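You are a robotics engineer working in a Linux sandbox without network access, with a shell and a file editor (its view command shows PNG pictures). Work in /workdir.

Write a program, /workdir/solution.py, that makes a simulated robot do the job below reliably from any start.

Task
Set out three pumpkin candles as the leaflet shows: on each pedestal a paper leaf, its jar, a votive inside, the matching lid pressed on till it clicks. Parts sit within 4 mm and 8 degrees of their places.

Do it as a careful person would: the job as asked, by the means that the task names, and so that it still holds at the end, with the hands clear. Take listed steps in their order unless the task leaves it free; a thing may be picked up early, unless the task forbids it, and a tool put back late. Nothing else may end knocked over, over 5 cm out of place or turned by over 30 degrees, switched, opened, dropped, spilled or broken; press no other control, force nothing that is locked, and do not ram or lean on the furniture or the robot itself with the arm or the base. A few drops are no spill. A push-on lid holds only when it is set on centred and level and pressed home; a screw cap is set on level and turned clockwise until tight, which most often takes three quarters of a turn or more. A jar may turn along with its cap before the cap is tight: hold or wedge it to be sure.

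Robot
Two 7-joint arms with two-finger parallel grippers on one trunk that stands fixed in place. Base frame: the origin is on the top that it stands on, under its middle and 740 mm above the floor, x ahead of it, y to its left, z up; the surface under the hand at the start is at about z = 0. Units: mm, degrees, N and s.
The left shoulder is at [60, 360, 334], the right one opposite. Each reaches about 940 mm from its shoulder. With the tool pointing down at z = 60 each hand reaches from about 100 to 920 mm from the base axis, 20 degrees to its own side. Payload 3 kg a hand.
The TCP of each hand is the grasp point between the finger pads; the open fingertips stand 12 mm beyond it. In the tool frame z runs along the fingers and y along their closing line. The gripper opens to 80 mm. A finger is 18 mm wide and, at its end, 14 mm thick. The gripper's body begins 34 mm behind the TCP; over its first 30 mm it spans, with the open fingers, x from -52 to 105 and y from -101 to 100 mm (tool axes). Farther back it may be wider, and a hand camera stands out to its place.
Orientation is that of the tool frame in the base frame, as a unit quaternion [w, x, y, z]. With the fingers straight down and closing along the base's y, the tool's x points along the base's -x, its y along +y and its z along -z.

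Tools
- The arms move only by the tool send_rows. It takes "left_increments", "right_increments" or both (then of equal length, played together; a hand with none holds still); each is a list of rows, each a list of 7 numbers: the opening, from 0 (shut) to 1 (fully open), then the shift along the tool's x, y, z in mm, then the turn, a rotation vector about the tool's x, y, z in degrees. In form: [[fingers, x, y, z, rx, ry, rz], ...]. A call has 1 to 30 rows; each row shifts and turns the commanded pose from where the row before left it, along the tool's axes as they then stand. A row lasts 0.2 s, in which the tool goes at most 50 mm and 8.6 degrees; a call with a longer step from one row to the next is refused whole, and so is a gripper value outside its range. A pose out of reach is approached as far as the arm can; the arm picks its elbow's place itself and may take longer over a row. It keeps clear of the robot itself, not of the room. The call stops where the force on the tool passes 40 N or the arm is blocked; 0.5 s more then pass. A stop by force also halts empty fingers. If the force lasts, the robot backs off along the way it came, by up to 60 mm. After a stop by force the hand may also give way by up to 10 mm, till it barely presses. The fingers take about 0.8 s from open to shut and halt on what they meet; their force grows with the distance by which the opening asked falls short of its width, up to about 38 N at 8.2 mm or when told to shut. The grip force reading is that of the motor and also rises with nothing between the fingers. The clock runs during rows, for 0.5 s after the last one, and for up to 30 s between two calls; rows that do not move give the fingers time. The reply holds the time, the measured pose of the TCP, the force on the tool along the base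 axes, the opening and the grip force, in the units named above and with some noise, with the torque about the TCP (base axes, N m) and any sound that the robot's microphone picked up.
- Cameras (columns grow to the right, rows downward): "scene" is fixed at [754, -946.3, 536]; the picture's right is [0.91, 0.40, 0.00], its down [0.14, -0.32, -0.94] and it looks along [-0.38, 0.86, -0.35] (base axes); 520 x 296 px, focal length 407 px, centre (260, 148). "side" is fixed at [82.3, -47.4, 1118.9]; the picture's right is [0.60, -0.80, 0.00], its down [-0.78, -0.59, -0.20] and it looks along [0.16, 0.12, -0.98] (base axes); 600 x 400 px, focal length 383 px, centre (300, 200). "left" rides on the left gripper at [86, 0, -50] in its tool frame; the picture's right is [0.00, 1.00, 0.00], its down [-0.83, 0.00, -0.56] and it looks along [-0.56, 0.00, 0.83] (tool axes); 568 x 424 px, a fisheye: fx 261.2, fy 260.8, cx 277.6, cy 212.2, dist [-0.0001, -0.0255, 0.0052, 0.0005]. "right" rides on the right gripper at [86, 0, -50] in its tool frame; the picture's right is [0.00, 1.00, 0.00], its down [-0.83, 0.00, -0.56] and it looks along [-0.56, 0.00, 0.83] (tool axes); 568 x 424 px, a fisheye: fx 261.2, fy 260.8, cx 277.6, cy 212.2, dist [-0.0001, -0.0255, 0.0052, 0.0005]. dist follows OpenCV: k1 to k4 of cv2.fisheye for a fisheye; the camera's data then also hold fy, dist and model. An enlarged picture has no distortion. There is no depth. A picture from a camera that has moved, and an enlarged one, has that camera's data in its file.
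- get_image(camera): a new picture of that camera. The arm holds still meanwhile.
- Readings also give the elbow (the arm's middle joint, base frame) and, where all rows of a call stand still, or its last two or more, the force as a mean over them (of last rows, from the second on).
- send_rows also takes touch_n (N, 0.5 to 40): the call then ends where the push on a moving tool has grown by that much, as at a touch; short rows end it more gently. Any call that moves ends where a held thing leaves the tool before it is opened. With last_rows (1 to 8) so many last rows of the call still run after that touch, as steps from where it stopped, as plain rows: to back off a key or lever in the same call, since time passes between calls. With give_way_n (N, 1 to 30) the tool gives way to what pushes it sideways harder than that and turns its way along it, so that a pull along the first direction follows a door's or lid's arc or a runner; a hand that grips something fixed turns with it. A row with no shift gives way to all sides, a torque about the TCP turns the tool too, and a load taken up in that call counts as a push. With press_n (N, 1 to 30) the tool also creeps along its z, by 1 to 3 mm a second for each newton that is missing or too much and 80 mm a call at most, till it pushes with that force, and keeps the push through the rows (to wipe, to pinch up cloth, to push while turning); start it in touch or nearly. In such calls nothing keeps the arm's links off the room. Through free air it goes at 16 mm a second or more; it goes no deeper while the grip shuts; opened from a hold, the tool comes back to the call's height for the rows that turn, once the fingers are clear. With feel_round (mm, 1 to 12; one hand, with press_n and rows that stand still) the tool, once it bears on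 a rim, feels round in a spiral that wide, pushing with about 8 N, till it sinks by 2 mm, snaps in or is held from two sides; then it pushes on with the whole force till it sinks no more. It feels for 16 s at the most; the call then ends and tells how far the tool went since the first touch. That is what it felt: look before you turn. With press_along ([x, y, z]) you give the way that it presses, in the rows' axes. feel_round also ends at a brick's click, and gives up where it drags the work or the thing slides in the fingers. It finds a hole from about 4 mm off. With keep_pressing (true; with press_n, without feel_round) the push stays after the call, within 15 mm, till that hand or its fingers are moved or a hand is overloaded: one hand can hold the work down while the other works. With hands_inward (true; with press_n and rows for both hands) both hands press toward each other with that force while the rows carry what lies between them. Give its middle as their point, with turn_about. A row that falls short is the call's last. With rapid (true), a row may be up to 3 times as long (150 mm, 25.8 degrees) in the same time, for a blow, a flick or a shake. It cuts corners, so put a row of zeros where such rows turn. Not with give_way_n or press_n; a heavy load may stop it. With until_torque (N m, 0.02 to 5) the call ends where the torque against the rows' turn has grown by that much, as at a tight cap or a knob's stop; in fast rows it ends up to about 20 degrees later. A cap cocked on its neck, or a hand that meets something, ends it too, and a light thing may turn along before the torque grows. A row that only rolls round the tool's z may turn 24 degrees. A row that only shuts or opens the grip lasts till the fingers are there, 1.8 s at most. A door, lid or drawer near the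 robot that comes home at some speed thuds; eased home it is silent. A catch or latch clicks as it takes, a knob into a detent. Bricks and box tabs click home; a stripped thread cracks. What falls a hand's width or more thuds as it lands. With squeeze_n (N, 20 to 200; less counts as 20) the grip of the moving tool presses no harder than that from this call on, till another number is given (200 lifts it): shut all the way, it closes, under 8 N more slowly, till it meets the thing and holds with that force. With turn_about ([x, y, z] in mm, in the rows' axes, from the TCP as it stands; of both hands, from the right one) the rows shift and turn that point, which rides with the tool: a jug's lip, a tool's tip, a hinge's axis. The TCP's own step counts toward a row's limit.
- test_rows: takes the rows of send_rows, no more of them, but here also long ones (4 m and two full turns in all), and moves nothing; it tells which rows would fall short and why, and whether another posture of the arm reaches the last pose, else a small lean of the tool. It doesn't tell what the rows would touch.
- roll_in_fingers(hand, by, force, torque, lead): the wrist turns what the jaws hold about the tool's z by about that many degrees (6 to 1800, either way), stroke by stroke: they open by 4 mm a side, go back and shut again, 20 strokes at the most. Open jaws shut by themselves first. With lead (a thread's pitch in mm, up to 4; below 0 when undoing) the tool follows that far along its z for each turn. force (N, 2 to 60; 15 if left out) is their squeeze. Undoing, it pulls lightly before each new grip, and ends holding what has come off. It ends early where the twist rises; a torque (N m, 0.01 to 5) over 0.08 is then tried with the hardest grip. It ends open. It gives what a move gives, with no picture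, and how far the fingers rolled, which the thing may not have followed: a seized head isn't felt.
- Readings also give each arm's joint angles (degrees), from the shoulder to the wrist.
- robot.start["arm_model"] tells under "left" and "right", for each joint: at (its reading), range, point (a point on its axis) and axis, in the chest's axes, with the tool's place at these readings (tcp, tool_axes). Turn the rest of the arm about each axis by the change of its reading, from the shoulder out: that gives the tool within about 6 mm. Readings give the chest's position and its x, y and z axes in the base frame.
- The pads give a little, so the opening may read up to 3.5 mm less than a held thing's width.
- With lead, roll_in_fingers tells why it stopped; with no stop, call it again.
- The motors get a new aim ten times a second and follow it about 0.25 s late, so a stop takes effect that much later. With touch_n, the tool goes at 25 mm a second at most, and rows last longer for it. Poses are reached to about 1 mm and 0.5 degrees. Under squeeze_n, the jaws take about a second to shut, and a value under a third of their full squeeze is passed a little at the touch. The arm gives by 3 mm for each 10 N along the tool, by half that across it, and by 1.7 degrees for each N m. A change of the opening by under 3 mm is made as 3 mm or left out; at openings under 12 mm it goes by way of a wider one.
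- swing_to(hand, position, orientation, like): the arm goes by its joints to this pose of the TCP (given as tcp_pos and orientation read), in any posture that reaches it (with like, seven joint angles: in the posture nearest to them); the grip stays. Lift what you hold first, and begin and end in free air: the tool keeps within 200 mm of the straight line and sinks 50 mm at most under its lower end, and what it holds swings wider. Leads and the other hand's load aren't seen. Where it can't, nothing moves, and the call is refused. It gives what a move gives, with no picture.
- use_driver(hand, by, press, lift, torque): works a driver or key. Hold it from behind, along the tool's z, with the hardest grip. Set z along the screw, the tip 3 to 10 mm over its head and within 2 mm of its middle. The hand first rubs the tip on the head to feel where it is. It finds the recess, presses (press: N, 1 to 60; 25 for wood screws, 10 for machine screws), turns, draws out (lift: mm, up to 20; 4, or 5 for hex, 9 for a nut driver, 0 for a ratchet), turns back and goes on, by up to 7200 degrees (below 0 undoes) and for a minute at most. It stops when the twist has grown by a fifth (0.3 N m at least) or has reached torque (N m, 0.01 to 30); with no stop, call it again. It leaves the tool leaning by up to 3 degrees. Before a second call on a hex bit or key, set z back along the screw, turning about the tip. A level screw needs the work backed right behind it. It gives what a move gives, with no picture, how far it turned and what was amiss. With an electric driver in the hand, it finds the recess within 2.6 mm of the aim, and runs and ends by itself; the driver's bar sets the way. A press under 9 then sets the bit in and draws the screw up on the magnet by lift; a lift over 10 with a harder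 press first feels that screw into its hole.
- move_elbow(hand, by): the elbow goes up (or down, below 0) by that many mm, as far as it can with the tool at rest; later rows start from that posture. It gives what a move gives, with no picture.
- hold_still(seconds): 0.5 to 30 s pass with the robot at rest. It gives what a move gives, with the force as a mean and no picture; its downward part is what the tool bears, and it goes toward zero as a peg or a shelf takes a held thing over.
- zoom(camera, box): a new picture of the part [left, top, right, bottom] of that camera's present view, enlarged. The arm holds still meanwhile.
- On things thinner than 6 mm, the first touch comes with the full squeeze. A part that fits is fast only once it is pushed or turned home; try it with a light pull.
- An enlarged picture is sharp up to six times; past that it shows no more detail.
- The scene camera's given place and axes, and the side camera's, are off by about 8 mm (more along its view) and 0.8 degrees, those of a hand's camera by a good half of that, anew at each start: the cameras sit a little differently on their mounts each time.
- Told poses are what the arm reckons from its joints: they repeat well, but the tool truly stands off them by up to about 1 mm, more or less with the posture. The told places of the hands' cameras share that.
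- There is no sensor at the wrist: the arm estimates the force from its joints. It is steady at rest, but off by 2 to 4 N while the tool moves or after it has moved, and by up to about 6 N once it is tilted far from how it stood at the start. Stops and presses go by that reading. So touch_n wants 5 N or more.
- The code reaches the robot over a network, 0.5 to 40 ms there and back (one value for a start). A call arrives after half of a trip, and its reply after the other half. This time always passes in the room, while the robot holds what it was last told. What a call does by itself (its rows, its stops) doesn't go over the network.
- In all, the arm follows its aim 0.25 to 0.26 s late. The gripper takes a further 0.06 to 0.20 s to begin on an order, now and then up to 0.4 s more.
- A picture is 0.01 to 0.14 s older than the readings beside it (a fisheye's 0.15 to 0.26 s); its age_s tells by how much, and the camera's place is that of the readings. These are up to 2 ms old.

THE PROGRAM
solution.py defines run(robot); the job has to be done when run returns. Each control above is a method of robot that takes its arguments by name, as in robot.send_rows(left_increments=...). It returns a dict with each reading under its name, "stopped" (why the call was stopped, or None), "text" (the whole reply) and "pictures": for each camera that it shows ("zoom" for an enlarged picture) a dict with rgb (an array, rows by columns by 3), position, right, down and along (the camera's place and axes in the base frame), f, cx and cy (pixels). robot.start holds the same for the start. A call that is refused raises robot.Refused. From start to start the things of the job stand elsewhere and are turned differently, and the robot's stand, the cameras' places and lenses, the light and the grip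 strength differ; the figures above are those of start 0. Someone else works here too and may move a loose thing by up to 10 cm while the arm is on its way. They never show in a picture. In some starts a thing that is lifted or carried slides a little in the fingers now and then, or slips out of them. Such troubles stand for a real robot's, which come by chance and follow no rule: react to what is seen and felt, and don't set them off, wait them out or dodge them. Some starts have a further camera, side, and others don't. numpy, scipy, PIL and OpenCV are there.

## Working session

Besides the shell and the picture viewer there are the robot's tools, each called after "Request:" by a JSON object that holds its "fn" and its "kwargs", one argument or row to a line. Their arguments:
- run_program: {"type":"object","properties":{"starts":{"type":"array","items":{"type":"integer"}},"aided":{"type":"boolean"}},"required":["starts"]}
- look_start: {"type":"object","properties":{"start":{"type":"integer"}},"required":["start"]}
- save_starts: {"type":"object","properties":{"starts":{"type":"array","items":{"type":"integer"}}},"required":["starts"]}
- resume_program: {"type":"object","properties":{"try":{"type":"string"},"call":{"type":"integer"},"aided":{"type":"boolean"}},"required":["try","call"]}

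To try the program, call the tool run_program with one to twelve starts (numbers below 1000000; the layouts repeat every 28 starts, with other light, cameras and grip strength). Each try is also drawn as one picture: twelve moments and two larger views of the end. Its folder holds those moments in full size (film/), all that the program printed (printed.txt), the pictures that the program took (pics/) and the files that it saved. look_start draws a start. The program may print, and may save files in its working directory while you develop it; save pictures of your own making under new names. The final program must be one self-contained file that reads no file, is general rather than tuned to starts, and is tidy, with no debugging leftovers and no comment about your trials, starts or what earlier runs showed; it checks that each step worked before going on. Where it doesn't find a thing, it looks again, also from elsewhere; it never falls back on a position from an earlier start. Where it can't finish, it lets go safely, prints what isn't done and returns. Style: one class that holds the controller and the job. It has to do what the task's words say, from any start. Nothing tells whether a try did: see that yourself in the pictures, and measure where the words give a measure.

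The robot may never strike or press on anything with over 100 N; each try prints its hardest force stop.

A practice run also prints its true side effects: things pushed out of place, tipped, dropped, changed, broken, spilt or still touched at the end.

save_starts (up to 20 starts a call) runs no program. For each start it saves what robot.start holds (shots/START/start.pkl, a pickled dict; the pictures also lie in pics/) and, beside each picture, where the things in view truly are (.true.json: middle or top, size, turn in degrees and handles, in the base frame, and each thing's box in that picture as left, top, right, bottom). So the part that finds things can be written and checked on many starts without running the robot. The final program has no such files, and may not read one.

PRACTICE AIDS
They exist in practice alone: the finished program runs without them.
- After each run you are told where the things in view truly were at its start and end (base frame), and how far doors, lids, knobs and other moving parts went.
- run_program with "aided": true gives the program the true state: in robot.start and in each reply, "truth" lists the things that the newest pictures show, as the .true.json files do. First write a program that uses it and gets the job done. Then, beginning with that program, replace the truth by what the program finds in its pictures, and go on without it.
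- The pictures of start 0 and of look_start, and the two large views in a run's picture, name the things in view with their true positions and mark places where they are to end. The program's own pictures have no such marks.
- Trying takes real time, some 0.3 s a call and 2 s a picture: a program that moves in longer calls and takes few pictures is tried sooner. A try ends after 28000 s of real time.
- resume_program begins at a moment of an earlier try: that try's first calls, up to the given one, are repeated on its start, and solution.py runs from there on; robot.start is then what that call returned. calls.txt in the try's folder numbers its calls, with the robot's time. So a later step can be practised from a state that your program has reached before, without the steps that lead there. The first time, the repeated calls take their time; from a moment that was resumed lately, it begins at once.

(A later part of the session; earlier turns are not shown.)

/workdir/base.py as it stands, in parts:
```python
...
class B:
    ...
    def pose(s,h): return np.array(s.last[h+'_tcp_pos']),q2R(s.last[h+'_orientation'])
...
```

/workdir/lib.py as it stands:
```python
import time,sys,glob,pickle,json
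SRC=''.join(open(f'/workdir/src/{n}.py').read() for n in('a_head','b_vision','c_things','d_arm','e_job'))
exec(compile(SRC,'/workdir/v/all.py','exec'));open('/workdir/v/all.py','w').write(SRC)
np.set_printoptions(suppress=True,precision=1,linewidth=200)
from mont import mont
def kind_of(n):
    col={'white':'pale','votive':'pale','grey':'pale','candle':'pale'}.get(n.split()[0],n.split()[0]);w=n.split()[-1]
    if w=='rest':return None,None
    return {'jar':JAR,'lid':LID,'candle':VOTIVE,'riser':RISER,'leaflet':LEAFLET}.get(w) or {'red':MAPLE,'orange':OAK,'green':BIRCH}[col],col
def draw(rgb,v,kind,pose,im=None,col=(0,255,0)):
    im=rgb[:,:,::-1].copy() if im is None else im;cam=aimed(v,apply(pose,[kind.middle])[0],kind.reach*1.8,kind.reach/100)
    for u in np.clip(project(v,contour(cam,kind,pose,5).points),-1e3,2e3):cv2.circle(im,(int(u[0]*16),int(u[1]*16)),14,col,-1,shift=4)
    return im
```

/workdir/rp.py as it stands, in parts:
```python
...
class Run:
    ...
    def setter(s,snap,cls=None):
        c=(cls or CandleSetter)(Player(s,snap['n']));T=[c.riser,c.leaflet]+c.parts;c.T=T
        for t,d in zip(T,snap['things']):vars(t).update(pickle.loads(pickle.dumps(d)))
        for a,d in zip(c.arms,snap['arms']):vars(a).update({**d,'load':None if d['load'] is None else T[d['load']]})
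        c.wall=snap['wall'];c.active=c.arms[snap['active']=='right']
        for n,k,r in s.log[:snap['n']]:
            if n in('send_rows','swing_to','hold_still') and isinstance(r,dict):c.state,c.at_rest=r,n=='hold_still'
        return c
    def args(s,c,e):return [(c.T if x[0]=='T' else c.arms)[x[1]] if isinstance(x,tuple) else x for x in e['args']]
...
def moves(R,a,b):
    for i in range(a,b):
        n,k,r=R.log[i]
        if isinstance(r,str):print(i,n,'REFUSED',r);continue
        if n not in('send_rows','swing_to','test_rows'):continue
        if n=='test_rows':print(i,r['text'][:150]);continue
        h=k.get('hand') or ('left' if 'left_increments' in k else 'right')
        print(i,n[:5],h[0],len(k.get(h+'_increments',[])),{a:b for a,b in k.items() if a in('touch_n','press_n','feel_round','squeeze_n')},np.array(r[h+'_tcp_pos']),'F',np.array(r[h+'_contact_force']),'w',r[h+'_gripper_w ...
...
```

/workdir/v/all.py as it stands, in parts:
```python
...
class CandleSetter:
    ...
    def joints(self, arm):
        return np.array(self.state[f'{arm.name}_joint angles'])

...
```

Request:
{"fn": "run_program", "kwargs": {
  "starts": [248,244,247,246,251,234],
  "aided": true
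}}

```text
start 248: the program ran to its end; ended at 562 s after 442 calls; force stops 0; side effects: none; picture: runs/030_start248/film.png
truly, at the start (base frame, mm): grey candle riser middle [321.0, 168.0, 38.0], turned -92.0 degrees; red maple paper leaf middle [518.0, 559.0, 20.0], turned 91.0 degrees; white pumpkin jar middle [173.0, 258.0, 24.0], turned -65.0 degrees; votive candle middle [141.0, -62.0, 19.0], turned 157.0 degrees; orange oak paper leaf middle [158.0, 621.0, 23.0], turned 40.0 degrees; blue pumpkin jar middle [439.0, 180.0, 24.0], turned 126.0 degrees; votive candle middle [446.0, -195.0, 19.0], turned -5.0 degrees; green birch paper leaf middle [310.0, 510.0, 30.0], turned -102.0 degrees; orange pumpkin jar middle [484.0, 371.0, 24.0], turned -158.0 degrees; votive candle middle [133.0, 28.0, 19.0], turned -66.0 degrees; white jar lid middle [672.0, -109.0, 25.0], turned 167.0 degrees; blue jar lid middle [445.0, 61.0, 25.0], turned 83.0 degrees; orange jar lid middle [458.0, -47.0, 25.0], turned -116.0 degrees; candle leaflet middle [651.0, 161.0, 133.0], turned -95.0 degrees
truly, at the end (base frame, mm): grey candle riser middle [321.0, 168.0, 38.0], turned -92.0 degrees; red maple paper leaf middle [323.0, 303.0, 54.0], turned 163.0 degrees; white pumpkin jar middle [326.0, 304.0, 65.0], turned -18.0 degrees; votive candle middle [317.0, 33.0, 82.0], turned 175.0 degrees; orange oak paper leaf middle [321.0, 168.0, 89.0], turned -171.0 degrees; blue pumpkin jar middle [321.0, 168.0, 100.0], turned 125.0 degrees; votive candle middle [326.0, 303.0, 66.0], turned 48.0 degrees; green birch paper leaf middle [312.0, 32.0, 70.0], turned -162.0 degrees; orange pumpkin jar middle [317.0, 33.0, 81.0], turned 126.0 degrees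; votive candle middle [323.0, 169.0, 101.0], turned -154.0 degrees; white jar lid middle [326.0, 304.0, 107.0], turned -91.0 degrees; blue jar lid middle [321.0, 168.0, 142.0], turned -90.0 degrees; orange jar lid middle [317.0, 33.0, 123.0], turned -91.0 degrees
orange lid: the fingers did not close on it
orange lid: the orange lid is not where it was
All three candles are set out.

start 244: the program ran to its end; ended at 512 s after 414 calls; force stops 0; side effects: none; picture: runs/030_start244/film.png
truly, at the start (base frame, mm): grey candle riser middle [341.0, 187.0, 38.0], turned -90.0 degrees; red maple paper leaf middle [543.0, 497.0, 30.0], turned 10.0 degrees; white pumpkin jar middle [140.0, 179.0, 24.0], turned 21.0 degrees; votive candle middle [184.0, 54.0, 19.0], turned -81.0 degrees; orange oak paper leaf middle [311.0, 596.0, 14.0], turned -180.0 degrees; blue pumpkin jar middle [462.0, 9.0, 24.0], turned 76.0 degrees; votive candle middle [489.0, 184.0, 19.0], turned 41.0 degrees; green birch paper leaf middle [476.0, 342.0, 14.0], turned -81.0 degrees; orange pumpkin jar middle [190.0, 324.0, 24.0], turned -87.0 degrees; votive candle middle [474.0, -127.0, 19.0], turned -124.0 degrees; white jar lid middle [415.0, -208.0, 25.0], turned -33.0 degrees; blue jar lid middle [381.0, -87.0, 25.0], turned -174.0 degrees; orange jar lid middle [146.0, -118.0, 25.0], turned 30.0 degrees; candle leaflet middle [664.0, 92.0, 133.0], turned -88.0 degrees; leaf rest middle [427.0, 478.0, 8.0], turned -92.0 degrees
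truly, at the end (base frame, mm): grey candle riser middle [341.0, 187.0, 38.0], turned -90.0 degrees; red maple paper leaf middle [336.0, 323.0, 54.0], turned 165.0 degrees; white pumpkin jar middle [339.0, 323.0, 65.0], turned 20.0 degrees; votive candle middle [341.0, 187.0, 101.0], turned -87.0 degrees; orange oak paper leaf middle [339.0, 188.0, 89.0], turned -170.0 degrees; blue pumpkin jar middle [340.0, 188.0, 100.0], turned 90.0 degrees; votive candle middle [340.0, 323.0, 66.0], turned 117.0 degrees; green birch paper leaf middle [337.0, 50.0, 70.0], turned -159.0 degrees; orange pumpkin jar middle [342.0, 52.0, 81.0], turned -126.0 degrees; votive candle middle [343.0, 51.0, 82.0], turned -114.0 degrees; white jar lid middle [339.0, 323.0, 107.0], turned -89.0 degrees; blue jar lid middle [340.0, 188.0, 142.0], turned -93.0 degrees; orange jar lid middle [342.0, 52.0, 123.0], turned -88.0 degrees
All three candles are set out.

start 247: the program ran to its end; ended at 566 s after 449 calls; force stops 0; side effects: none; picture: runs/030_start247/film.png
truly, at the start (base frame, mm): grey candle riser middle [295.0, -217.0, 38.0], turned 95.0 degrees; red maple paper leaf middle [488.0, 239.0, 28.0], turned -102.0 degrees; white pumpkin jar middle [462.0, -33.0, 24.0], turned -98.0 degrees; votive candle middle [503.0, -386.0, 19.0], turned 60.0 degrees; orange oak paper leaf middle [80.0, 192.0, 14.0], turned -77.0 degrees; blue pumpkin jar middle [149.0, -152.0, 24.0], turned 43.0 degrees; votive candle middle [434.0, -114.0, 19.0], turned -27.0 degrees; green birch paper leaf middle [247.0, 306.0, 24.0], turned 79.0 degrees; orange pumpkin jar middle [124.0, 13.0, 24.0], turned 154.0 degrees; votive candle middle [474.0, -186.0, 19.0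], turned 136.0 degrees; white jar lid middle [378.0, -578.0, 25.0], turned 88.0 degrees; blue jar lid middle [622.0, -475.0, 25.0], turned -2.0 degrees; orange jar lid middle [401.0, -494.0, 25.0], turned -176.0 degrees; candle leaflet middle [656.0, -113.0, 133.0], turned -94.0 degrees; leaf rest middle [309.0, 239.0, 8.0], turned -93.0 degrees
truly, at the end (base frame, mm): grey candle riser middle [295.0, -217.0, 38.0], turned 95.0 degrees; red maple paper leaf middle [311.0, -352.0, 54.0], turned -9.0 degrees; white pumpkin jar middle [308.0, -352.0, 65.0], turned -155.0 degrees; votive candle middle [308.0, -352.0, 66.0], turned 142.0 degrees; orange oak paper leaf middle [295.0, -218.0, 89.0], turned 15.0 degrees; blue pumpkin jar middle [295.0, -216.0, 100.0], turned -84.0 degrees; votive candle middle [296.0, -216.0, 101.0], turned -30.0 degrees; green birch paper leaf middle [285.0, -80.0, 70.0], turned 26.0 degrees; orange pumpkin jar middle [281.0, -83.0, 81.0], turned 131.0 degrees; votive candle middle [281.0, -84.0, 82.0], turned -168.0 degrees; white jar lid middle [308.0, -352.0, 107.0], turned 96.0 degrees; blue jar lid middle [295.0, -216.0, 142.0], turned 96.0 degrees; orange jar lid middle [281.0, -83.0, 123.0], turned 96.0 degrees
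All three candles are set out.

start 246: the program ran to its end; ended at 592 s after 482 calls; force stops 0; side effects: none; picture: runs/030_start246/film.png
truly, at the start (base frame, mm): grey candle riser middle [347.0, 56.0, 38.0], turned -89.0 degrees; red maple paper leaf middle [548.0, 463.0, 23.0], turned -176.0 degrees; white pumpkin jar middle [211.0, 14.0, 24.0], turned -26.0 degrees; votive candle middle [471.0, 62.0, 19.0], turned 88.0 degrees; orange oak paper leaf middle [183.0, 479.0, 25.0], turned 65.0 degrees; blue pumpkin jar middle [110.0, 94.0, 24.0], turned 72.0 degrees; votive candle middle [366.0, -377.0, 19.0], turned 144.0 degrees; green birch paper leaf middle [362.0, 418.0, 30.0], turned -95.0 degrees; orange pumpkin jar middle [109.0, 221.0, 24.0], turned -130.0 degrees; votive candle middle [196.0, -146.0, 19.0], turned 9.0 degrees; white jar lid middle [461.0, -185.0, 25.0], turned 108.0 degrees; blue jar lid middle [429.0, -286.0, 25.0], turned -142.0 degrees; orange jar lid middle [509.0, -53.0, 25.0], turned -5.0 degrees; candle leaflet middle [664.0, 107.0, 133.0], turned -86.0 degrees
truly, at the end (base frame, mm): grey candle riser middle [347.0, 56.0, 38.0], turned -89.0 degrees; red maple paper leaf middle [342.0, 193.0, 54.0], turned 166.0 degrees; white pumpkin jar middle [346.0, 191.0, 65.0], turned 56.0 degrees; votive candle middle [348.0, 57.0, 101.0], turned 118.0 degrees; orange oak paper leaf middle [347.0, 56.0, 89.0], turned -169.0 degrees; blue pumpkin jar middle [347.0, 56.0, 100.0], turned 20.0 degrees; votive candle middle [346.0, 191.0, 66.0], turned -98.0 degrees; green birch paper leaf middle [345.0, -80.0, 70.0], turned -159.0 degrees; orange pumpkin jar middle [350.0, -79.0, 81.0], turned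 -89.0 degrees; votive candle middle [351.0, -78.0, 82.0], turned 27.0 degrees; white jar lid middle [346.0, 191.0, 107.0], turned -88.0 degrees; blue jar lid middle [347.0, 56.0, 142.0], turned -87.0 degrees; orange jar lid middle [350.0, -79.0, 123.0], turned -90.0 degrees
red leaf: it sits 16.3 mm and 15 degrees off
votive for the white jar: it slipped out of the fingers
white jar: it sits 3.0 mm and 1 degrees off
orange jar: it sits 2.8 mm and 1 degrees off
All three candles are set out.

start 251: the program ran to its end; ended at 596 s after 465 calls; force stops 0; side effects: none; picture: runs/030_start251/film.png
truly, at the start (base frame, mm): grey candle riser middle [358.0, 218.0, 38.0], turned -86.0 degrees; red maple paper leaf middle [574.0, 508.0, 27.0], turned -168.0 degrees; white pumpkin jar middle [218.0, -183.0, 24.0], turned 154.0 degrees; votive candle middle [223.0, 51.0, 19.0], turned 10.0 degrees; orange oak paper leaf middle [169.0, 477.0, 14.0], turned 13.0 degrees; blue pumpkin jar middle [107.0, -69.0, 24.0], turned 48.0 degrees; votive candle middle [308.0, -232.0, 19.0], turned 34.0 degrees; green birch paper leaf middle [386.0, 526.0, 30.0], turned -90.0 degrees; orange pumpkin jar middle [161.0, 166.0, 24.0], turned 119.0 degrees; votive candle middle [453.0, -306.0, 19.0], turned 8.0 degrees; white jar lid middle [605.0, -119.0, 25.0], turned -133.0 degrees; blue jar lid middle [338.0, -130.0, 25.0], turned -177.0 degrees; orange jar lid middle [392.0, -25.0, 25.0], turned -95.0 degrees; candle leaflet middle [612.0, 164.0, 133.0], turned -90.0 degrees
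truly, at the end (base frame, mm): grey candle riser middle [358.0, 218.0, 38.0], turned -86.0 degrees; red maple paper leaf middle [345.0, 354.0, 54.0], turned 169.0 degrees; white pumpkin jar middle [348.0, 354.0, 65.0], turned -157.0 degrees; votive candle middle [367.0, 85.0, 82.0], turned 47.0 degrees; orange oak paper leaf middle [357.0, 219.0, 89.0], turned -166.0 degrees; blue pumpkin jar middle [358.0, 219.0, 100.0], turned 60.0 degrees; votive candle middle [356.0, 219.0, 101.0], turned 155.0 degrees; green birch paper leaf middle [362.0, 83.0, 70.0], turned -156.0 degrees; orange pumpkin jar middle [368.0, 84.0, 81.0], turned 94.0 degrees; votive candle middle [348.0, 354.0, 66.0], turned 50.0 degrees; white jar lid middle [348.0, 354.0, 107.0], turned -83.0 degrees; blue jar lid middle [358.0, 219.0, 142.0], turned -85.0 degrees; orange jar lid middle [368.0, 84.0, 123.0], turned -85.0 degrees
blue lid: it slipped out of the fingers
All three candles are set out.

start 234: the program ran to its end; ended at 768 s after 548 calls; force stops 0; side effects: none; picture: runs/030_start234/film.png
truly, at the start (base frame, mm): grey candle riser middle [323.0, -106.0, 38.0], turned -89.0 degrees; red maple paper leaf middle [383.0, 204.0, 30.0], turned -82.0 degrees; white pumpkin jar middle [192.0, -345.0, 24.0], turned -109.0 degrees; votive candle middle [172.0, -168.0, 19.0], turned -25.0 degrees; orange oak paper leaf middle [57.0, 200.0, 25.0], turned -120.0 degrees; blue pumpkin jar middle [145.0, -69.0, 24.0], turned -135.0 degrees; votive candle middle [530.0, -390.0, 19.0], turned 130.0 degrees; green birch paper leaf middle [250.0, 193.0, 30.0], turned -84.0 degrees; orange pumpkin jar middle [101.0, 21.0, 24.0], turned -179.0 degrees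; votive candle middle [450.0, -551.0, 19.0], turned 19.0 degrees; white jar lid middle [131.0, -480.0, 25.0], turned -164.0 degrees; blue jar lid middle [333.0, -557.0, 25.0], turned -106.0 degrees; orange jar lid middle [350.0, -423.0, 25.0], turned 55.0 degrees; candle leaflet middle [679.0, -110.0, 133.0], turned -91.0 degrees
truly, at the end (base frame, mm): grey candle riser middle [323.0, -106.0, 38.0], turned -89.0 degrees; red maple paper leaf middle [318.0, 30.0, 54.0], turned 166.0 degrees; white pumpkin jar middle [322.0, 27.0, 65.0], turned -52.0 degrees; votive candle middle [322.0, 28.0, 66.0], turned 1.0 degrees; orange oak paper leaf middle [323.0, -106.0, 89.0], turned -169.0 degrees; blue pumpkin jar middle [323.0, -106.0, 100.0], turned -89.0 degrees; votive candle middle [325.0, -242.0, 82.0], turned 161.0 degrees; green birch paper leaf middle [321.0, -243.0, 70.0], turned -159.0 degrees; orange pumpkin jar middle [325.0, -242.0, 81.0], turned -125.0 degrees; votive candle middle [323.0, -106.0, 101.0], turned 94.0 degrees; white jar lid middle [322.0, 27.0, 107.0], turned -91.0 degrees; blue jar lid middle [323.0, -106.0, 142.0], turned -88.0 degrees; orange jar lid middle [325.0, -242.0, 123.0], turned -89.0 degrees
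orange leaf: the way down is not clear
orange leaf: no clear route
orange leaf: no clear route
orange leaf: the arm did not get through
orange leaf: no clear route
orange leaf: no clear route
orange leaf: no clear route
orange leaf: no clear route
orange leaf: the arm did not get through
orange leaf: the arm did not get through
orange leaf: the arm did not get through
orange leaf: the arm did not get through
orange leaf: the arm did not get through
orange leaf: the arm did not get through
orange leaf: the way down is not clear
All three candles are set out.
```

```bash
cd /workdir && python sc.py 030; cat t_ev.py; cat rp.py; grep -n -i "refus\|stopped\|blocked" runs/030_start234/calls.txt | head -40
```

```text
030_start234 0.9/0 2.4/1 2.4/2 | 0.3/0 1.1/0 1.1/0 | 0.9/0 0.0/0 0.0/1 | t=0
030_start244 1.5/0 2.2/2 2.2/1 | 0.6/1 1.0/0 1.0/2 | 1.6/0 1.4/0 1.4/3 | t=0
030_start246 1.4/0 1.4/1 1.4/1 | 0.7/0 0.6/0 0.6/1 | 0.9/0 0.0/1 0.0/2 | t=0
030_start247 0.7/1 1.3/2 1.3/1 | 2.5/1 2.3/0 2.3/1 | 1.5/0 1.0/1 1.0/1 | t=0
030_start248 1.2/0 1.1/2 1.1/1 | 0.4/0 0.7/2 0.7/1 | 0.9/1 0.0/1 0.0/2 | t=0
030_start251 0.6/0 1.5/1 1.5/3 | 1.9/0 0.9/0 0.9/1 | 1.2/0 1.0/2 1.0/1 | t=0
from rp import *
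R=Run(sys.argv[1]);pat=sys.argv[2]
for e in R.events:
    if e['name'] in('pick','place','drag','nudge') and pat in e.get('error',''):
        a,b=e['before']['n'],e['after']['n'];print('##',e['name'],a,b,e['error']);report(R,None,a,b);moves(R,max(a,b-9),b)
"""replay helpers"""
from lib import *
import os
class Run:
    def __init__(s,name):
        s.dir=name if os.path.isdir(str(name)) else glob.glob(f'runs/{name}*')[0]
        d=pickle.load(open(s.dir+'/log.pkl','rb'));s.log,s.events=d if isinstance(d,tuple) else (d,[])
        files=sorted(f for f in glob.glob(s.dir+'/pics/*.png') if not os.path.basename(f).startswith('000'))
        s.file=dict(zip([i for i,(n,k,r) in enumerate(s.log) if n in('zoom','get_image') and isinstance(r,dict)],files))
    def reply(s,i):
        n,k,r=s.log[i]
        if isinstance(r,str):return r
        return {**r,'pictures':{c:{**p,'rgb':cv2.imread(s.file[i] if i else f'{s.dir}/pics/000_{c}.png')[:,:,::-1]} for c,p in r['pictures'].items()}}
    def truth(s,i,thing,near=None):
        """true record of a thing, from the newest picture up to call i"""
        for j in range(min(i,len(s.log))-1,-1,-1):
            r=s.log[j][2]
            if isinstance(r,dict) and r.get('pictures') and 'truth' in r:
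                c=[t for t in r['truth'] if kind_of(t['name'])[0] is thing.kind and kind_of(t['name'])[1]==thing.colour]
                if c:return min(c,key=lambda t:0 if near is None else size(np.array(t['centre'])-near[:3,3]))
                if near is not None and thing.kind is not RISER:return None
    def setter(s,snap,cls=None):
        c=(cls or CandleSetter)(Player(s,snap['n']));T=[c.riser,c.leaflet]+c.parts;c.T=T
        for t,d in zip(T,snap['things']):vars(t).update(pickle.loads(pickle.dumps(d)))
        for a,d in zip(c.arms,snap['arms']):vars(a).update({**d,'load':None if d['load'] is None else T[d['load']]})
        c.wall=snap['wall'];c.active=c.arms[snap['active']=='right']
        for n,k,r in s.log[:snap['n']]:
            if n in('send_rows','swing_to','hold_still') and isinstance(r,dict):c.state,c.at_rest=r,n=='hold_still'
        return c
    def args(s,c,e):return [(c.T if x[0]=='T' else c.arms)[x[1]] if isinstance(x,tuple) else x for x in e['args']]
class Refused(Exception):pass
class Player:
    Refused=Refused
    def __init__(s,run,n=1):s.run,s.n,s.start=run,n,run.reply(0)
    def __getattr__(s,name):
        def call(**k):
            ok=(name,) if name not in('zoom','get_image') else('zoom','get_image')
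            while s.run.log[s.n][0] not in ok:s.n+=1
            r=s.run.reply(s.n);s.n+=1
            if isinstance(r,str):raise Refused(r)
            if len(ok)>1:s.last=p=next(iter(r['pictures'].values()));r['pictures']={c:p for c in('zoom','left','right')}
            return r
        return call
MID={'leaf':14,'jar':24,'votive':19,'lid':25,'riser':37.5,'leaflet':133}
def err(thing,pose,t):
    if pose is None:return 'None'
    if t is None:return 'no truth'
    k=thing.kind;x={id(MAPLE):.6,id(OAK):-.8,id(BIRCH):1}.get(id(k),0)
    d=apply(pose,[(x,0,MID[k.name])])[0]-t['centre'];per=360/len(getattr(k,'turns',[0]))
    y=0 if k is VOTIVE else (heading(pose)-t['yaw']+per/2)%per-per/2
    return f"{d[0]:5.1f}{d[1]:5.1f}{d[2]:5.1f} y{y:5.1f} t{tilt(pose):3.0f}/{t['tilt']:.0f}"
def nm(t):return t.colour[:3]+t.kind.name[:3]
def report(R,only=None,lo=0,hi=9999):
    for e in sorted(R.events,key=lambda e:(e['after']['n'],-e['before']['n'])):
        n=e['name']
        if not lo<=e['after']['n']<=hi:continue
        if 'error' in e and n in('advance','place') and not(n=='advance' and any(o.get('error')==e['error'] and o['name']=='place' and o['after']['n']==e['after']['n'] for o in R.events)):print('     !!',e['error'][:60])
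        if n=='plan' and 'error' not in e:print('--')
        if only and n not in only:continue
        if n in('advance','plan','pick','place','descend','seek','press','drag','judge','measure_support','inspect','nudge','check'):
            if 'error' in e and n=='advance':pass
            continue
        c=R.setter(e['after']);a=R.args(c,e);i=e['after']['n'];h=f"{i:4d} {n[:9]:9s} {a[0].name[0] if a and hasattr(a[0],'name') else ' '}"
        if n=='find_at':print(h,nm(a[1]),err(a[1],e.get('result'),R.truth(i,a[1],a[2])))
        elif n=='measure_grip':
            p=a[0].load;P=c.tool(a[0])@inv(a[0].grip);t=R.truth(i,p,P);g=e['before']['arms'][a[0].name=='right']['grip']
            print(h,nm(p),err(p,P,t),'| blind',err(p,c.tool(a[0])@inv(g),t),e.get('error',''))
        elif n in('calibrate','find_fixtures') or n=='measure_support' and a[1].level<2:
            print(h,'riser ',err(c.riser,c.riser.pose,R.truth(i,c.riser)),step_between(np.eye(4),a[0].mount).round(2) if n=='calibrate' else '',e.get('error',''))
        elif n=='see_riser':print(h,'riser ',err(c.riser,e.get('result'),R.truth(i,c.riser)))
        elif n=='scan':
            for t,b in zip(c.T,e['before']['things']):
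                if b['pose'] is None and t.pose is not None:print(h,nm(t),err(t,t.pose,R.truth(i,t)) if t.kind is not VOTIVE else t.pose[:3,3])
def moves(R,a,b):
    for i in range(a,b):
        n,k,r=R.log[i]
        if isinstance(r,str):print(i,n,'REFUSED',r);continue
        if n not in('send_rows','swing_to','test_rows'):continue
        if n=='test_rows':print(i,r['text'][:150]);continue
        h=k.get('hand') or ('left' if 'left_increments' in k else 'right')
        print(i,n[:5],h[0],len(k.get(h+'_increments',[])),{a:b for a,b in k.items() if a in('touch_n','press_n','feel_round','squeeze_n')},np.array(r[h+'_tcp_pos']),'F',np.array(r[h+'_contact_force']),'w',r[h+'_gripper_width'],r['stopped'] or '',r.get('heard') or '')
if __name__=='__main__':report(Run(sys.argv[1]),sys.argv[4:],*map(int,sys.argv[2:4]))
```

View /workdir/runs/030_start234/film.png

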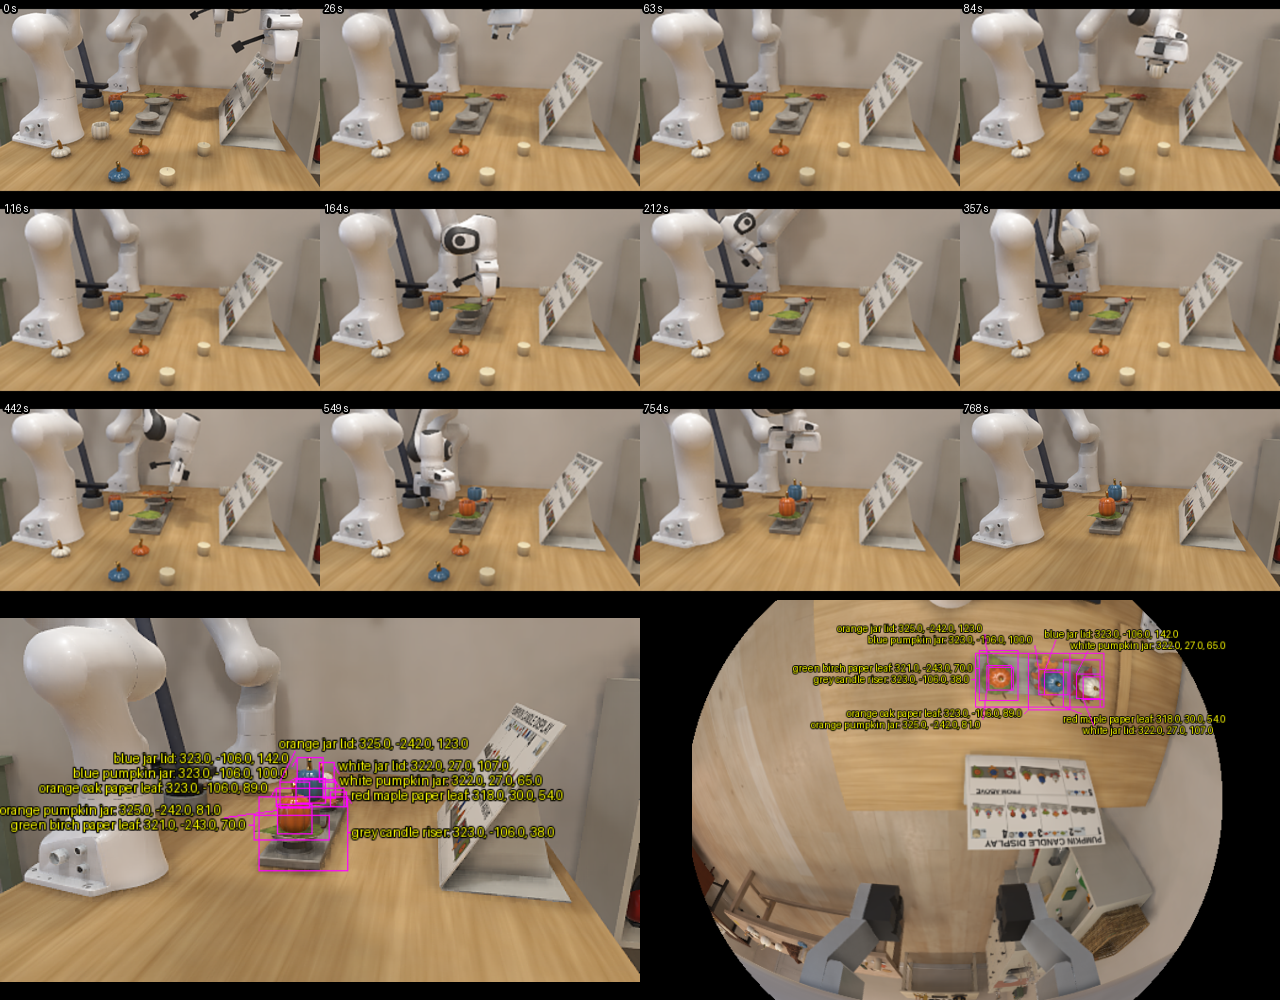

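```bash
cd /workdir && cat > t_234.py <<'EOF'
from rp import *
R=Run(sys.argv[1])
for e in R.events:
    if e['name'] in('advance',):
        c=R.setter(e['before']);a=R.args(c,e)
        if a[0].colour=='orange' and a[0].level==0:
            lo,hi=e['before']['n'],e['after']['n']
            sub=[x['name'] for x in R.events if lo<=x['before']['n'] and x['after']['n']<=hi and x['name'] in('drag','pick') and x['before']['cpu']>=e['before']['cpu'] and x['after']['cpu']<=e['after']['cpu']]
            print('##',lo,hi,sub,e.get('error'),'daring',a[0].daring,'cpu',round(e['after']['cpu']-e['before']['cpu'],1),a[0].pose[:3,3].round(),[c.joints(x).round().tolist() for x in c.arms])
            if len(sys.argv)>2:moves(R,lo,hi)
EOF
python t_234.py 030_start234; python t_234.py 030_start234 1 | cut -c1-260 | head -110; python t_234.py 029_start206
```

```text
## 134 175 ['drag'] the way down is not clear daring 0 cpu 12.8 [ 56. 200.   9.] [[0.0, -35.0, -0.0, 100.0, 0.0, 115.0, 0.0], [16.0, -14.0, 10.0, 151.0, 0.0, 70.0, -5.0]]
## 175 175 ['drag'] no clear route daring 0 cpu 18.9 [ 59. 199.  11.] [[-3.0, 20.0, 113.0, 170.0, -42.0, 65.0, 15.0], [0.0, -35.0, -0.0, 100.0, -0.0, 115.0, 0.0]]
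## 175 175 ['drag'] no clear route daring 0 cpu 18.2 [ 59. 199.  11.] [[-3.0, 20.0, 113.0, 170.0, -42.0, 65.0, 15.0], [0.0, -35.0, -0.0, 100.0, -0.0, 115.0, 0.0]]
## 175 183 ['drag'] the arm did not get through daring 0 cpu 11.0 [ 59. 199.  11.] [[-3.0, 20.0, 113.0, 170.0, -42.0, 65.0, 15.0], [0.0, -35.0, -0.0, 100.0, -0.0, 115.0, 0.0]]
## 183 183 ['drag'] no clear route daring 0 cpu 19.2 [ 59. 199.  11.] [[-1.0, 22.0, 111.0, 170.0, -43.0, 66.0, 16.0], [0.0, -35.0, -0.0, 100.0, -0.0, 115.0, 0.0]]
## 183 183 ['drag'] no clear route daring 0 cpu 18.4 [ 59. 199.  11.] [[-1.0, 22.0, 111.0, 170.0, -43.0, 66.0, 16.0], [0.0, -35.0, -0.0, 100.0, -0.0, 115.0, 0.0]]
## 183 183 ['drag'] no clear route daring 0 cpu 18.6 [ 59. 199.  11.] [[-1.0, 22.0, 111.0, 170.0, -43.0, 66.0, 16.0], [0.0, -35.0, -0.0, 100.0, -0.0, 115.0, 0.0]]
## 183 183 ['drag'] no clear route daring 0 cpu 17.3 [ 59. 199.  11.] [[-1.0, 22.0, 111.0, 170.0, -43.0, 66.0, 16.0], [0.0, -35.0, -0.0, 100.0, -0.0, 115.0, 0.0]]
## 183 188 ['drag'] the arm did not get through daring 0 cpu 15.9 [ 59. 199.  11.] [[-1.0, 22.0, 111.0, 170.0, -43.0, 66.0, 16.0], [0.0, -35.0, -0.0, 100.0, -0.0, 115.0, 0.0]]
## 188 191 ['drag'] the arm did not get through daring 0 cpu 5.9 [ 59. 199.  11.] [[-11.0, 3.0, 111.0, 169.0, -56.0, 76.0, 23.0], [0.0, -35.0, -0.0, 100.0, -0.0, 115.0, 0.0]]
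## 191 192 ['drag'] the arm did not get through daring 0 cpu 6.1 [ 59. 199.  11.] [[-9.0, 4.0, 113.0, 169.0, -60.0, 79.0, 25.0], [0.0, -35.0, -0.0, 100.0, -0.0, 115.0, 0.0]]
## 192 193 ['drag'] the arm did not get through daring 0 cpu 9.0 [ 59. 199.  11.] [[-9.0, 4.0, 113.0, 169.0, -60.0, 79.0, 25.0], [0.0, -35.0, -0.0, 100.0, -0.0, 115.0, 0.0]]
## 193 195 ['drag'] the arm did not get through daring 0 cpu 5.7 [ 59. 199.  11.] [[-11.0, 1.0, 107.0, 168.0, -58.0, 83.0, 23.0], [0.0, -35.0, -0.0, 100.0, -0.0, 115.0, 0.0]]
## 195 200 ['drag'] the arm did not get through daring 0 cpu 5.9 [ 59. 199.  11.] [[-11.0, 0.0, 107.0, 168.0, -58.0, 83.0, 23.0], [0.0, -35.0, 0.0, 100.0, -0.0, 115.0, 0.0]]
## 200 215 ['drag'] the way down is not clear daring 0 cpu 8.3 [ 59. 199.  11.] [[-48.0, 13.0, 128.0, 168.0, -76.0, 90.0, 12.0], [0.0, -35.0, 0.0, 100.0, -0.0, 115.0, 0.0]]
## 215 228 ['drag'] None daring 0 cpu 5.9 [ 58. 199.  11.] [[-0.0, -35.0, 0.0, 100.0, 0.0, 115.0, -0.0], [41.0, 25.0, 47.0, 136.0, -65.0, 23.0, -152.0]]
## 228 256 ['pick'] None daring 0 cpu 4.6 [ 46. 177.   9.] [[-0.0, -35.0, 0.0, 100.0, 0.0, 115.0, -0.0], [46.0, 24.0, 36.0, 135.0, -114.0, 6.0, -109.0]]
## 256 281 ['pick'] None daring 0 cpu 1.8 [394. 371.   0.] [[22.0, 20.0, 0.0, 142.0, -64.0, 67.0, -21.0], [0.0, -35.0, 0.0, 100.0, -0.0, 115.0, 0.0]]
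## 134 175 ['drag'] the way down is not clear daring 0 cpu 12.8 [ 56. 200.   9.] [[0.0, -35.0, -0.0, 100.0, 0.0, 115.0, 0.0], [16.0, -14.0, 10.0, 151.0, 0.0, 70.0, -5.0]]
134 swing r 0 {} [ 424.9 -275.4  441.1] F [ 0.5  0.4 -0.7] w 31.5  
135 swing r 0 {} [ 347.4 -360.1  669.6] F [-0.9  0.  -0.4] w 31.5  
136 send_ l 1 {} [347.6 360.3 670.2] F [ 0.   1.  -0.1] w 31.5  
137 swing l 0 {} [378.3 330.6 659.7] F [-1.9  2.2 -0.8] w 31.5  
138 swing l 0 {} [439.9 259.5 529.4] F [-0.9  2.8 -0.7] w 31.5  
139 swing l 0 {} [390.4 244.1 414.1] F [-3.2  3.5  0.4] w 31.5  
140 swing l 0 {} [429.7 273.3 372.9] F [-4.2  3.   0. ] w 31.5  
141 swing l 0 {} [412.3 169.6 333.2] F [-3.4  4.   2.1] w 31.5  
142 swing l 0 {} [411.2 152.7 259.9] F [-1.7  2.7  0. ] w 31.5  
143 swing l 0 {} [303.3  21.7 193.9] F [-0.7  3.6  1.9] w 31.5  
144 swing l 0 {} [316.3 133.2 106.7] F [-2.5  1.5  1.9] w 31.5  
145 swing l 0 {} [216.2  89.6 138.9] F [-1.   0.9  0.8] w 31.5  
146 swing l 0 {} [161.3 167.4 181.7] F [-0.6  1.9  1.4] w 31.5  
147 swing l 0 {} [187.8 139.8 152.1] F [-2.3  2.4  0.1] w 31.5  
148 swing_to REFUSED it found no way there; nothing moved
149 send_ l 1 {} [180.  138.7 154.2] F [-0.4  1.3  0.4] w 31.5  
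150 send_ l 1 {} [172.3 137.7 156.1] F [-0.7  1.3  0.8] w 31.5  
151 send_ l 1 {} [164.7 136.3 158.8] F [0.3 1.9 0.4] w 31.5  
152 send_ l 1 {} [157.  135.4 161.8] F [0.1 1.9 0.5] w 31.5  
153 send_ l 1 {} [149.7 134.4 163.4] F [-1.6  3.   0.4] w 31.5  
154 swing_to REFUSED it found no way there; nothing moved
155 send_ l 1 {} [143.3 139.3 166.2] F [-1.   3.   0.9] w 31.5  
156 send_ l 1 {} [137.5 145.5 169.2] F [-0.3  2.8  0.4] w 31.5  
157 send_ l 1 {} [130.9 150.6 171.8] F [0.  2.2 0.7] w 31.5  
158 send_ l 1 {} [125.9 156.8 173.5] F [1.1 2.2 1.4] w 31.5  
159 send_ l 1 {} [120.2 163.  176.3] F [0.8 0.9 1. ] w 31.5  
160 swing_to REFUSED it found no way there; nothing moved
161 send_ l 1 {} [ 98.6 162.8 171.8] F [0.1 1.1 0.7] w 31.5  
162 send_ l 1 {} [ 78.4 164.4 167.2] F [ 0.5 -0.3  0.3] w 31.5  
163 send_ l 1 {} [ 58.2 167.4 162.4] F [1.  0.6 0.8] w 31.5  
164 send_ l 1 {} [ 38.6 173.6 158.5] F [1.3 1.1 1.2] w 31.5  
165 send_ l 1 {} [ 21.  179.7 155.1] F [1.2 0.7 1.5] w 31.5  
166 swing_to REFUSED it found no way there; nothing moved
167 send_ l 1 {} [ 20.2 178.9 146.1] F [0.1 1.5 1.2] w 31.5  
168 send_ l 1 {} [ 19.7 178.7 134.9] F [-0.3  0.6  2.1] w 31.5  
169 send_ l 1 {} [ 19.9 178.6 125.1] F [0.5 0.4 0.6] w 31.5  
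170 send_ l 1 {} [ 19.7 178.7 115.1] F [-0.3  0.3  2. ] w 31.5  
171 send_ l 1 {} [ 20.6 179.5 105.4] F [-0.4  0.6  2.8] w 31.5  
174 left hand would fall short: row 3, 4, 5 (row 3: the arm would meet the robot's body; short by 9.0 mm and 0.0 degrees; no clear posture reaches the las
## 175 175 ['drag'] no clear route daring 0 cpu 18.9 [ 59. 199.  11.] [[-3.0, 20.0, 113.0, 170.0, -42.0, 65.0, 15.0], [0.0, -35.0, -0.0, 100.0, -0.0, 115.0, 0.0]]
## 175 175 ['drag'] no clear route daring 0 cpu 18.2 [ 59. 199.  11.] [[-3.0, 20.0, 113.0, 170.0, -42.0, 65.0, 15.0], [0.0, -35.0, -0.0, 100.0, -0.0, 115.0, 0.0]]
## 175 183 ['drag'] the arm did not get through daring 0 cpu 11.0 [ 59. 199.  11.] [[-3.0, 20.0, 113.0, 170.0, -42.0, 65.0, 15.0], [0.0, -35.0, -0.0, 100.0, -0.0, 115.0, 0.0]]
175 swing l 0 {} [132.5 152.4 152.1] F [-1.9  1.7  0.7] w 31.5  
176 swing_to REFUSED it found no way there; nothing moved
177 send_ l 1 {} [144.7 147.9 146.6] F [-1.4  2.5  1.8] w 31.5  
178 send_ l 1 {} [156.8 145.5 139.1] F [-2.2  1.8  2.2] w 31.5  
179 send_ l 1 {} [168.5 144.8 130.9] F [-1.4  1.1  1.3] w 31.5  
180 send_ l 1 {} [169.  144.9 130.9] F [-1.1  1.2  0.5] w 31.5 stopped in row 1 (left hand): the arm was blocked (arm near the robot's body); the commanded pose is now the measured one 
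181 swing l 0 {} [132.5 152.5 151.8] F [-0.6  1.3  1.5] w 31.5  
182 swing l 0 {} [ 20.3 179.8 106. ] F [0.6 0.8 1.4] w 31.5  
## 183 183 ['drag'] no clear route daring 0 cpu 19.2 [ 59. 199.  11.] [[-1.0, 22.0, 111.0, 170.0, -43.0, 66.0, 16.0], [0.0, -35.0, -0.0, 100.0, -0.0, 115.0, 0.0]]
## 183 183 ['drag'] no clear route daring 0 cpu 18.4 [ 59. 199.  11.] [[-1.0, 22.0, 111.0, 170.0, -43.0, 66.0, 16.0], [0.0, -35.0, -0.0, 100.0, -0.0, 115.0, 0.0]]
## 183 183 ['drag'] no clear route daring 0 cpu 18.6 [ 59. 199.  11.] [[-1.0, 22.0, 111.0, 170.0, -43.0, 66.0, 16.0], [0.0, -35.0, -0.0, 100.0, -0.0, 115.0, 0.0]]
## 183 183 ['drag'] no clear route daring 0 cpu 17.3 [ 59. 199.  11.] [[-1.0, 22.0, 111.0, 170.0, -43.0, 66.0, 16.0], [0.0, -35.0, -0.0, 100.0, -0.0, 115.0, 0.0]]
## 183 188 ['drag'] the arm did not get through daring 0 cpu 15.9 [ 59. 199.  11.] [[-1.0, 22.0, 111.0, 170.0, -43.0, 66.0, 16.0], [0.0, -35.0, -0.0, 100.0, -0.0, 115.0, 0.0]]
183 swing_to REFUSED it found no way there; nothing moved
184 send_ l 3 {} [ 70.6 177.2 106.2] F [-1.4  1.8  2.5] w 31.5  
185 send_ l 3 {} [119.9 175.1 114.2] F [-1.9  0.2  0.9] w 31.5  
186 send_ l 3 {} [167.5 173.2 131.2] F [-2.   0.2  2.8] w 31.5  
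187 send_ l 3 {} [169.5 172.9 132. ] F [-1.4  1.8  2.6] w 31.5 stopped in row 2 (left hand): the arm was blocked (arm near the robot's body); the commanded pose is now the measured one 
## 188 191 ['drag'] the arm did not get through daring 0 cpu 5.9 [ 59. 199.  11.] [[-11.0, 3.0, 111.0, 169.0, -56.0, 76.0, 23.0], [0.0, -35.0, -0.0, 100.0, -0.0, 115.0, 0.0]]
188 swing_to REFUSED it found no way there; nothing moved
189 send_ l 2 {} [163.8 156.  141.3] F [-1.4  1.7  2.2] w 31.5  
190 send_ l 2 {} [164.  156.2 141.3] F [-1.5  0.4  2.2] w 31.5 stopped in row 2 (left hand): the arm was blocked (arm near the robot's body); the commanded pose is now the measured one 
## 191 192 ['drag'] the arm did not get through daring 0 cpu 6.1 [ 59. 199.  11.] [[-9.0, 4.0, 113.0, 169.0, -60.0, 79.0, 25.0], [0.0, -35.0, -0.0, 100.0, -0.0, 115.0, 0.0]]
191 swing l 0 {} [163.9 156.1 141.2] F [-1.4  1.3  3.4] w 31.5 stopped (left hand): the arm was blocked (arm near the robot's body); the commanded pose is now the measured one 
## 192 193 ['drag'] the arm did not get through daring 0 cpu 9.0 [ 59. 199.  11.] [[-9.0, 4.0, 113.0, 169.0, -60.0, 79.0, 25.0], [0.0, -35.0, -0.0, 100.0, -0.0, 115.0, 0.0]]
192 swing l 0 {} [204.4 179.5 159.5] F [-1.1  0.1  3.1] w 31.5 stopped (left hand): the arm was blocked (arm near the robot's body); the commanded pose is now the measured one 
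## 193 195 ['drag'] the arm did not get through daring 0 cpu 5.7 [ 59. 199.  11.] [[-11.0, 1.0, 107.0, 168.0, -58.0, 83.0, 23.0], [0.0, -35.0, -0.0, 100.0, -0.0, 115.0, 0.0]]
193 swing_to REFUSED it found no way there; nothing moved
194 send_ l 1 {} [204.2 178.9 159.4] F [-1.   0.4  2.6] w 31.5 stopped in row 1 (left hand): the arm was blocked (arm near the robot's body); the commanded pose is now the measured one 
## 195 200 ['drag'] the arm did not get through daring 0 cpu 5.9 [ 59. 199.  11.] [[-11.0, 0.0, 107.0, 168.0, -58.0, 83.0, 23.0], [0.0, -35.0, 0.0, 100.0, -0.0, 115.0, 0.0]]
195 swing_to REFUSED it found no way there; nothing moved
196 send_ l 1 {} [223.2 174.6 166.4] F [-0.9  1.   0.7] w 31.5  
197 send_ l 1 {} [245.9 168.8 176.8] F [-1.1  0.8  0.9] w 31.5  
198 send_ l 1 {} [272.  164.6 190.1] F [-1.8  2.1  2.2] w 31.5  
199 send_ l 1 {} [271.9 164.6 190. ] F [-1.3  1.8  2.1] w 31.5 stopped in row 1 (left hand): the arm was blocked (arm near the robot's body); the commanded pose is now the measured one 
## 200 215 ['drag'] the way down is not clear daring 0 cpu 8.3 [ 59. 199.  11.] [[-48.0, 13.0, 128.0, 168.0, -76.0, 90.0, 12.0], [0.0, -35.0, 0.0, 100.0, -0.0, 115.0, 0.0]]
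200 swing l 0 {} [368.7 232.4 264.2] F [-3.4  4.7  0.7] w 31.5  
201 swing l 0 {} [410.5 278.  436.6] F [-4.3  5.1  0.7] w 31.5  
202 swing l 0 {} [347.4 360.3 670.2] F [-1.5  1.8 -2.7] w 31.5  
203 send_ r 1 {} [ 347.3 -360.   669.7] F [-0.5 -0.2 -0.5] w 31.5  
204 swing r 0 {} [ 388.1 -262.4  614.9] F [-0.7 -0.8 -0.1] w 31.5  
205 swing r 0 {} [ 435.5 -228.6  466.6] F [ 0.  -1.1 -0.5] w 31.5  
206 swing r 0 {} [ 535.9 -210.9  460.4] F [-1.1 -0.9 -0.5] w 31.5  
207 swing r 0 {} [ 574.6 -163.6  497.3] F [-0.9 -1.4 -2.3] w 31.5  
208 swing r 0 {} [456.6 163.3 365. ] F [-0.2 -1.2 -1.2] w 31.5  
209 swing r 0 {} [268.9 184.9 204.9] F [ 0.6  0.7 -0.3] w 31.5  
210 swing r 0 {} [313.6 126.3 142.8] F [-0.7 -0.2 -1.4] w 31.5  
211 swing r 0 {} [ 39.6 165.8 114.6] F [ 1.3  0.5 -0.9] w 31.5  
214 right hand would fall short: row 6 (row 6: the arm would meet the robot's body; short by 5.0 mm and 0.0 degrees; no clear posture reaches the last pos
## 215 228 ['drag'] None daring 0 cpu 5.9 [ 58. 199.  11.] [[-0.0, -35.0, 0.0, 100.0, 0.0, 115.0, -0.0], [41.0, 25.0, 47.0, 136.0, -65.0, 23.0, -152.0]]
215 send_ r 1 {} [ 40.2 166.1 114.4] F [ 1.4  0.4 -0.7] w 31.5  
216 swing r 0 {} [ 78.3 127.9 159.3] F [-1.3  1.1 -0.5] w 31.5  
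217 swing r 0 {} [ 56.6 170.3 112.5] F [-0.2 -0.4  0.4] w 31.5  
220 every row is in reach
221 send_ r 3 {'touch_n': 12} [ 55.4 197.6  60.2] F [-0.8  0.5  0. ] w 31.5  
222 send_ r 2 {'touch_n': 8} [ 54.7 198.1  37.4] F [-0.2  0.9 -0.4] w 31.5  
223 send_ r 8 {'touch_n': 6} [ 54.6 198.   26.4] F [-0.7 -0.1  0.3] w 31.4 stopped in row 6 (right hand): the force on the tool changed by as much as was asked; the commanded pose now lies on the row's line, as far along as the tool got 
224 send_ r 7 {'press_n': 7} [ 40.5 173.3  24.6] F [1.6 3.9 6.7] w 30.8  
225 send_ r 5 {} [ 40.9 143.4 105. ] F [-0.7  0.7 -0.7] w 31.5  
## 228 256 ['pick'] None daring 0 cpu 4.6 [ 46. 177.   9.] [[-0.0, -35.0, 0.0, 100.0, 0.0, 115.0, -0.0], [46.0, 24.0, 36.0, 135.0, -114.0, 6.0, -109.0]]
228 swing r 0 {} [498.4  15.6 205.2] F [-0.1  0.4 -2.2] w 31.5  
229 swing r 0 {} [ 580.1 -354.1  316.5] F [ 0.5 -1.  -0.5] w 31.5  
230 swing r 0 {} [ 507.1 -378.1  511.4] F [-0.6 -0.9 -0.6] w 31.5  
231 swing r 0 {} [ 347.9 -359.3  669.9] F [-0.3  0.5 -2. ] w 31.5  
232 send_ l 1 {} [347.3 359.9 670.2] F [-1.7  1.5 -2.2] w 31.5  
233 swing l 0 {} [345.9 135.2 347.6] F [-3.6  1.6  0.5] w 31.5  
234 swing l 0 {} [ 89.  188.4 104. ] F [-3.1  3.2  0.3] w 31.5  
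## 128 158 ['drag'] the way down is not clear daring 0 cpu 8.5 [ 57. 201.   8.] [[-0.0, -35.0, 0.0, 100.0, 0.0, 115.0, -0.0], [15.0, -14.0, 11.0, 151.0, 0.0, 70.0, -5.0]]
## 158 158 ['drag'] no clear route daring 0 cpu 15.7 [ 59. 199.  11.] [[24.0, 99.0, 82.0, 161.0, -81.0, 137.0, 31.0], [1.0, -35.0, -0.0, 100.0, -0.0, 115.0, 0.0]]
## 158 196 ['drag'] the way down is not clear daring 0 cpu 12.8 [ 59. 199.  11.] [[24.0, 99.0, 82.0, 161.0, -81.0, 137.0, 31.0], [1.0, -35.0, -0.0, 100.0, -0.0, 115.0, 0.0]]
## 196 209 ['drag'] None daring 0 cpu 5.0 [ 58. 200.  12.] [[0.0, -35.0, -0.0, 100.0, 0.0, 115.0, -0.0], [40.0, 25.0, 47.0, 136.0, -64.0, 24.0, -153.0]]
## 209 237 ['pick'] None daring 0 cpu 3.9 [ 47. 178.  10.] [[0.0, -35.0, -0.0, 100.0, 0.0, 115.0, -0.0], [44.0, 24.0, 37.0, 135.0, -113.0, 7.0, -110.0]]
## 237 264 ['pick'] None daring 0 cpu 1.6 [580. 360.   0.] [[38.0, 42.0, -23.0, 109.0, -50.0, 62.0, -43.0], [-0.0, -35.0, 0.0, 100.0, 0.0, 115.0, 0.0]]
```

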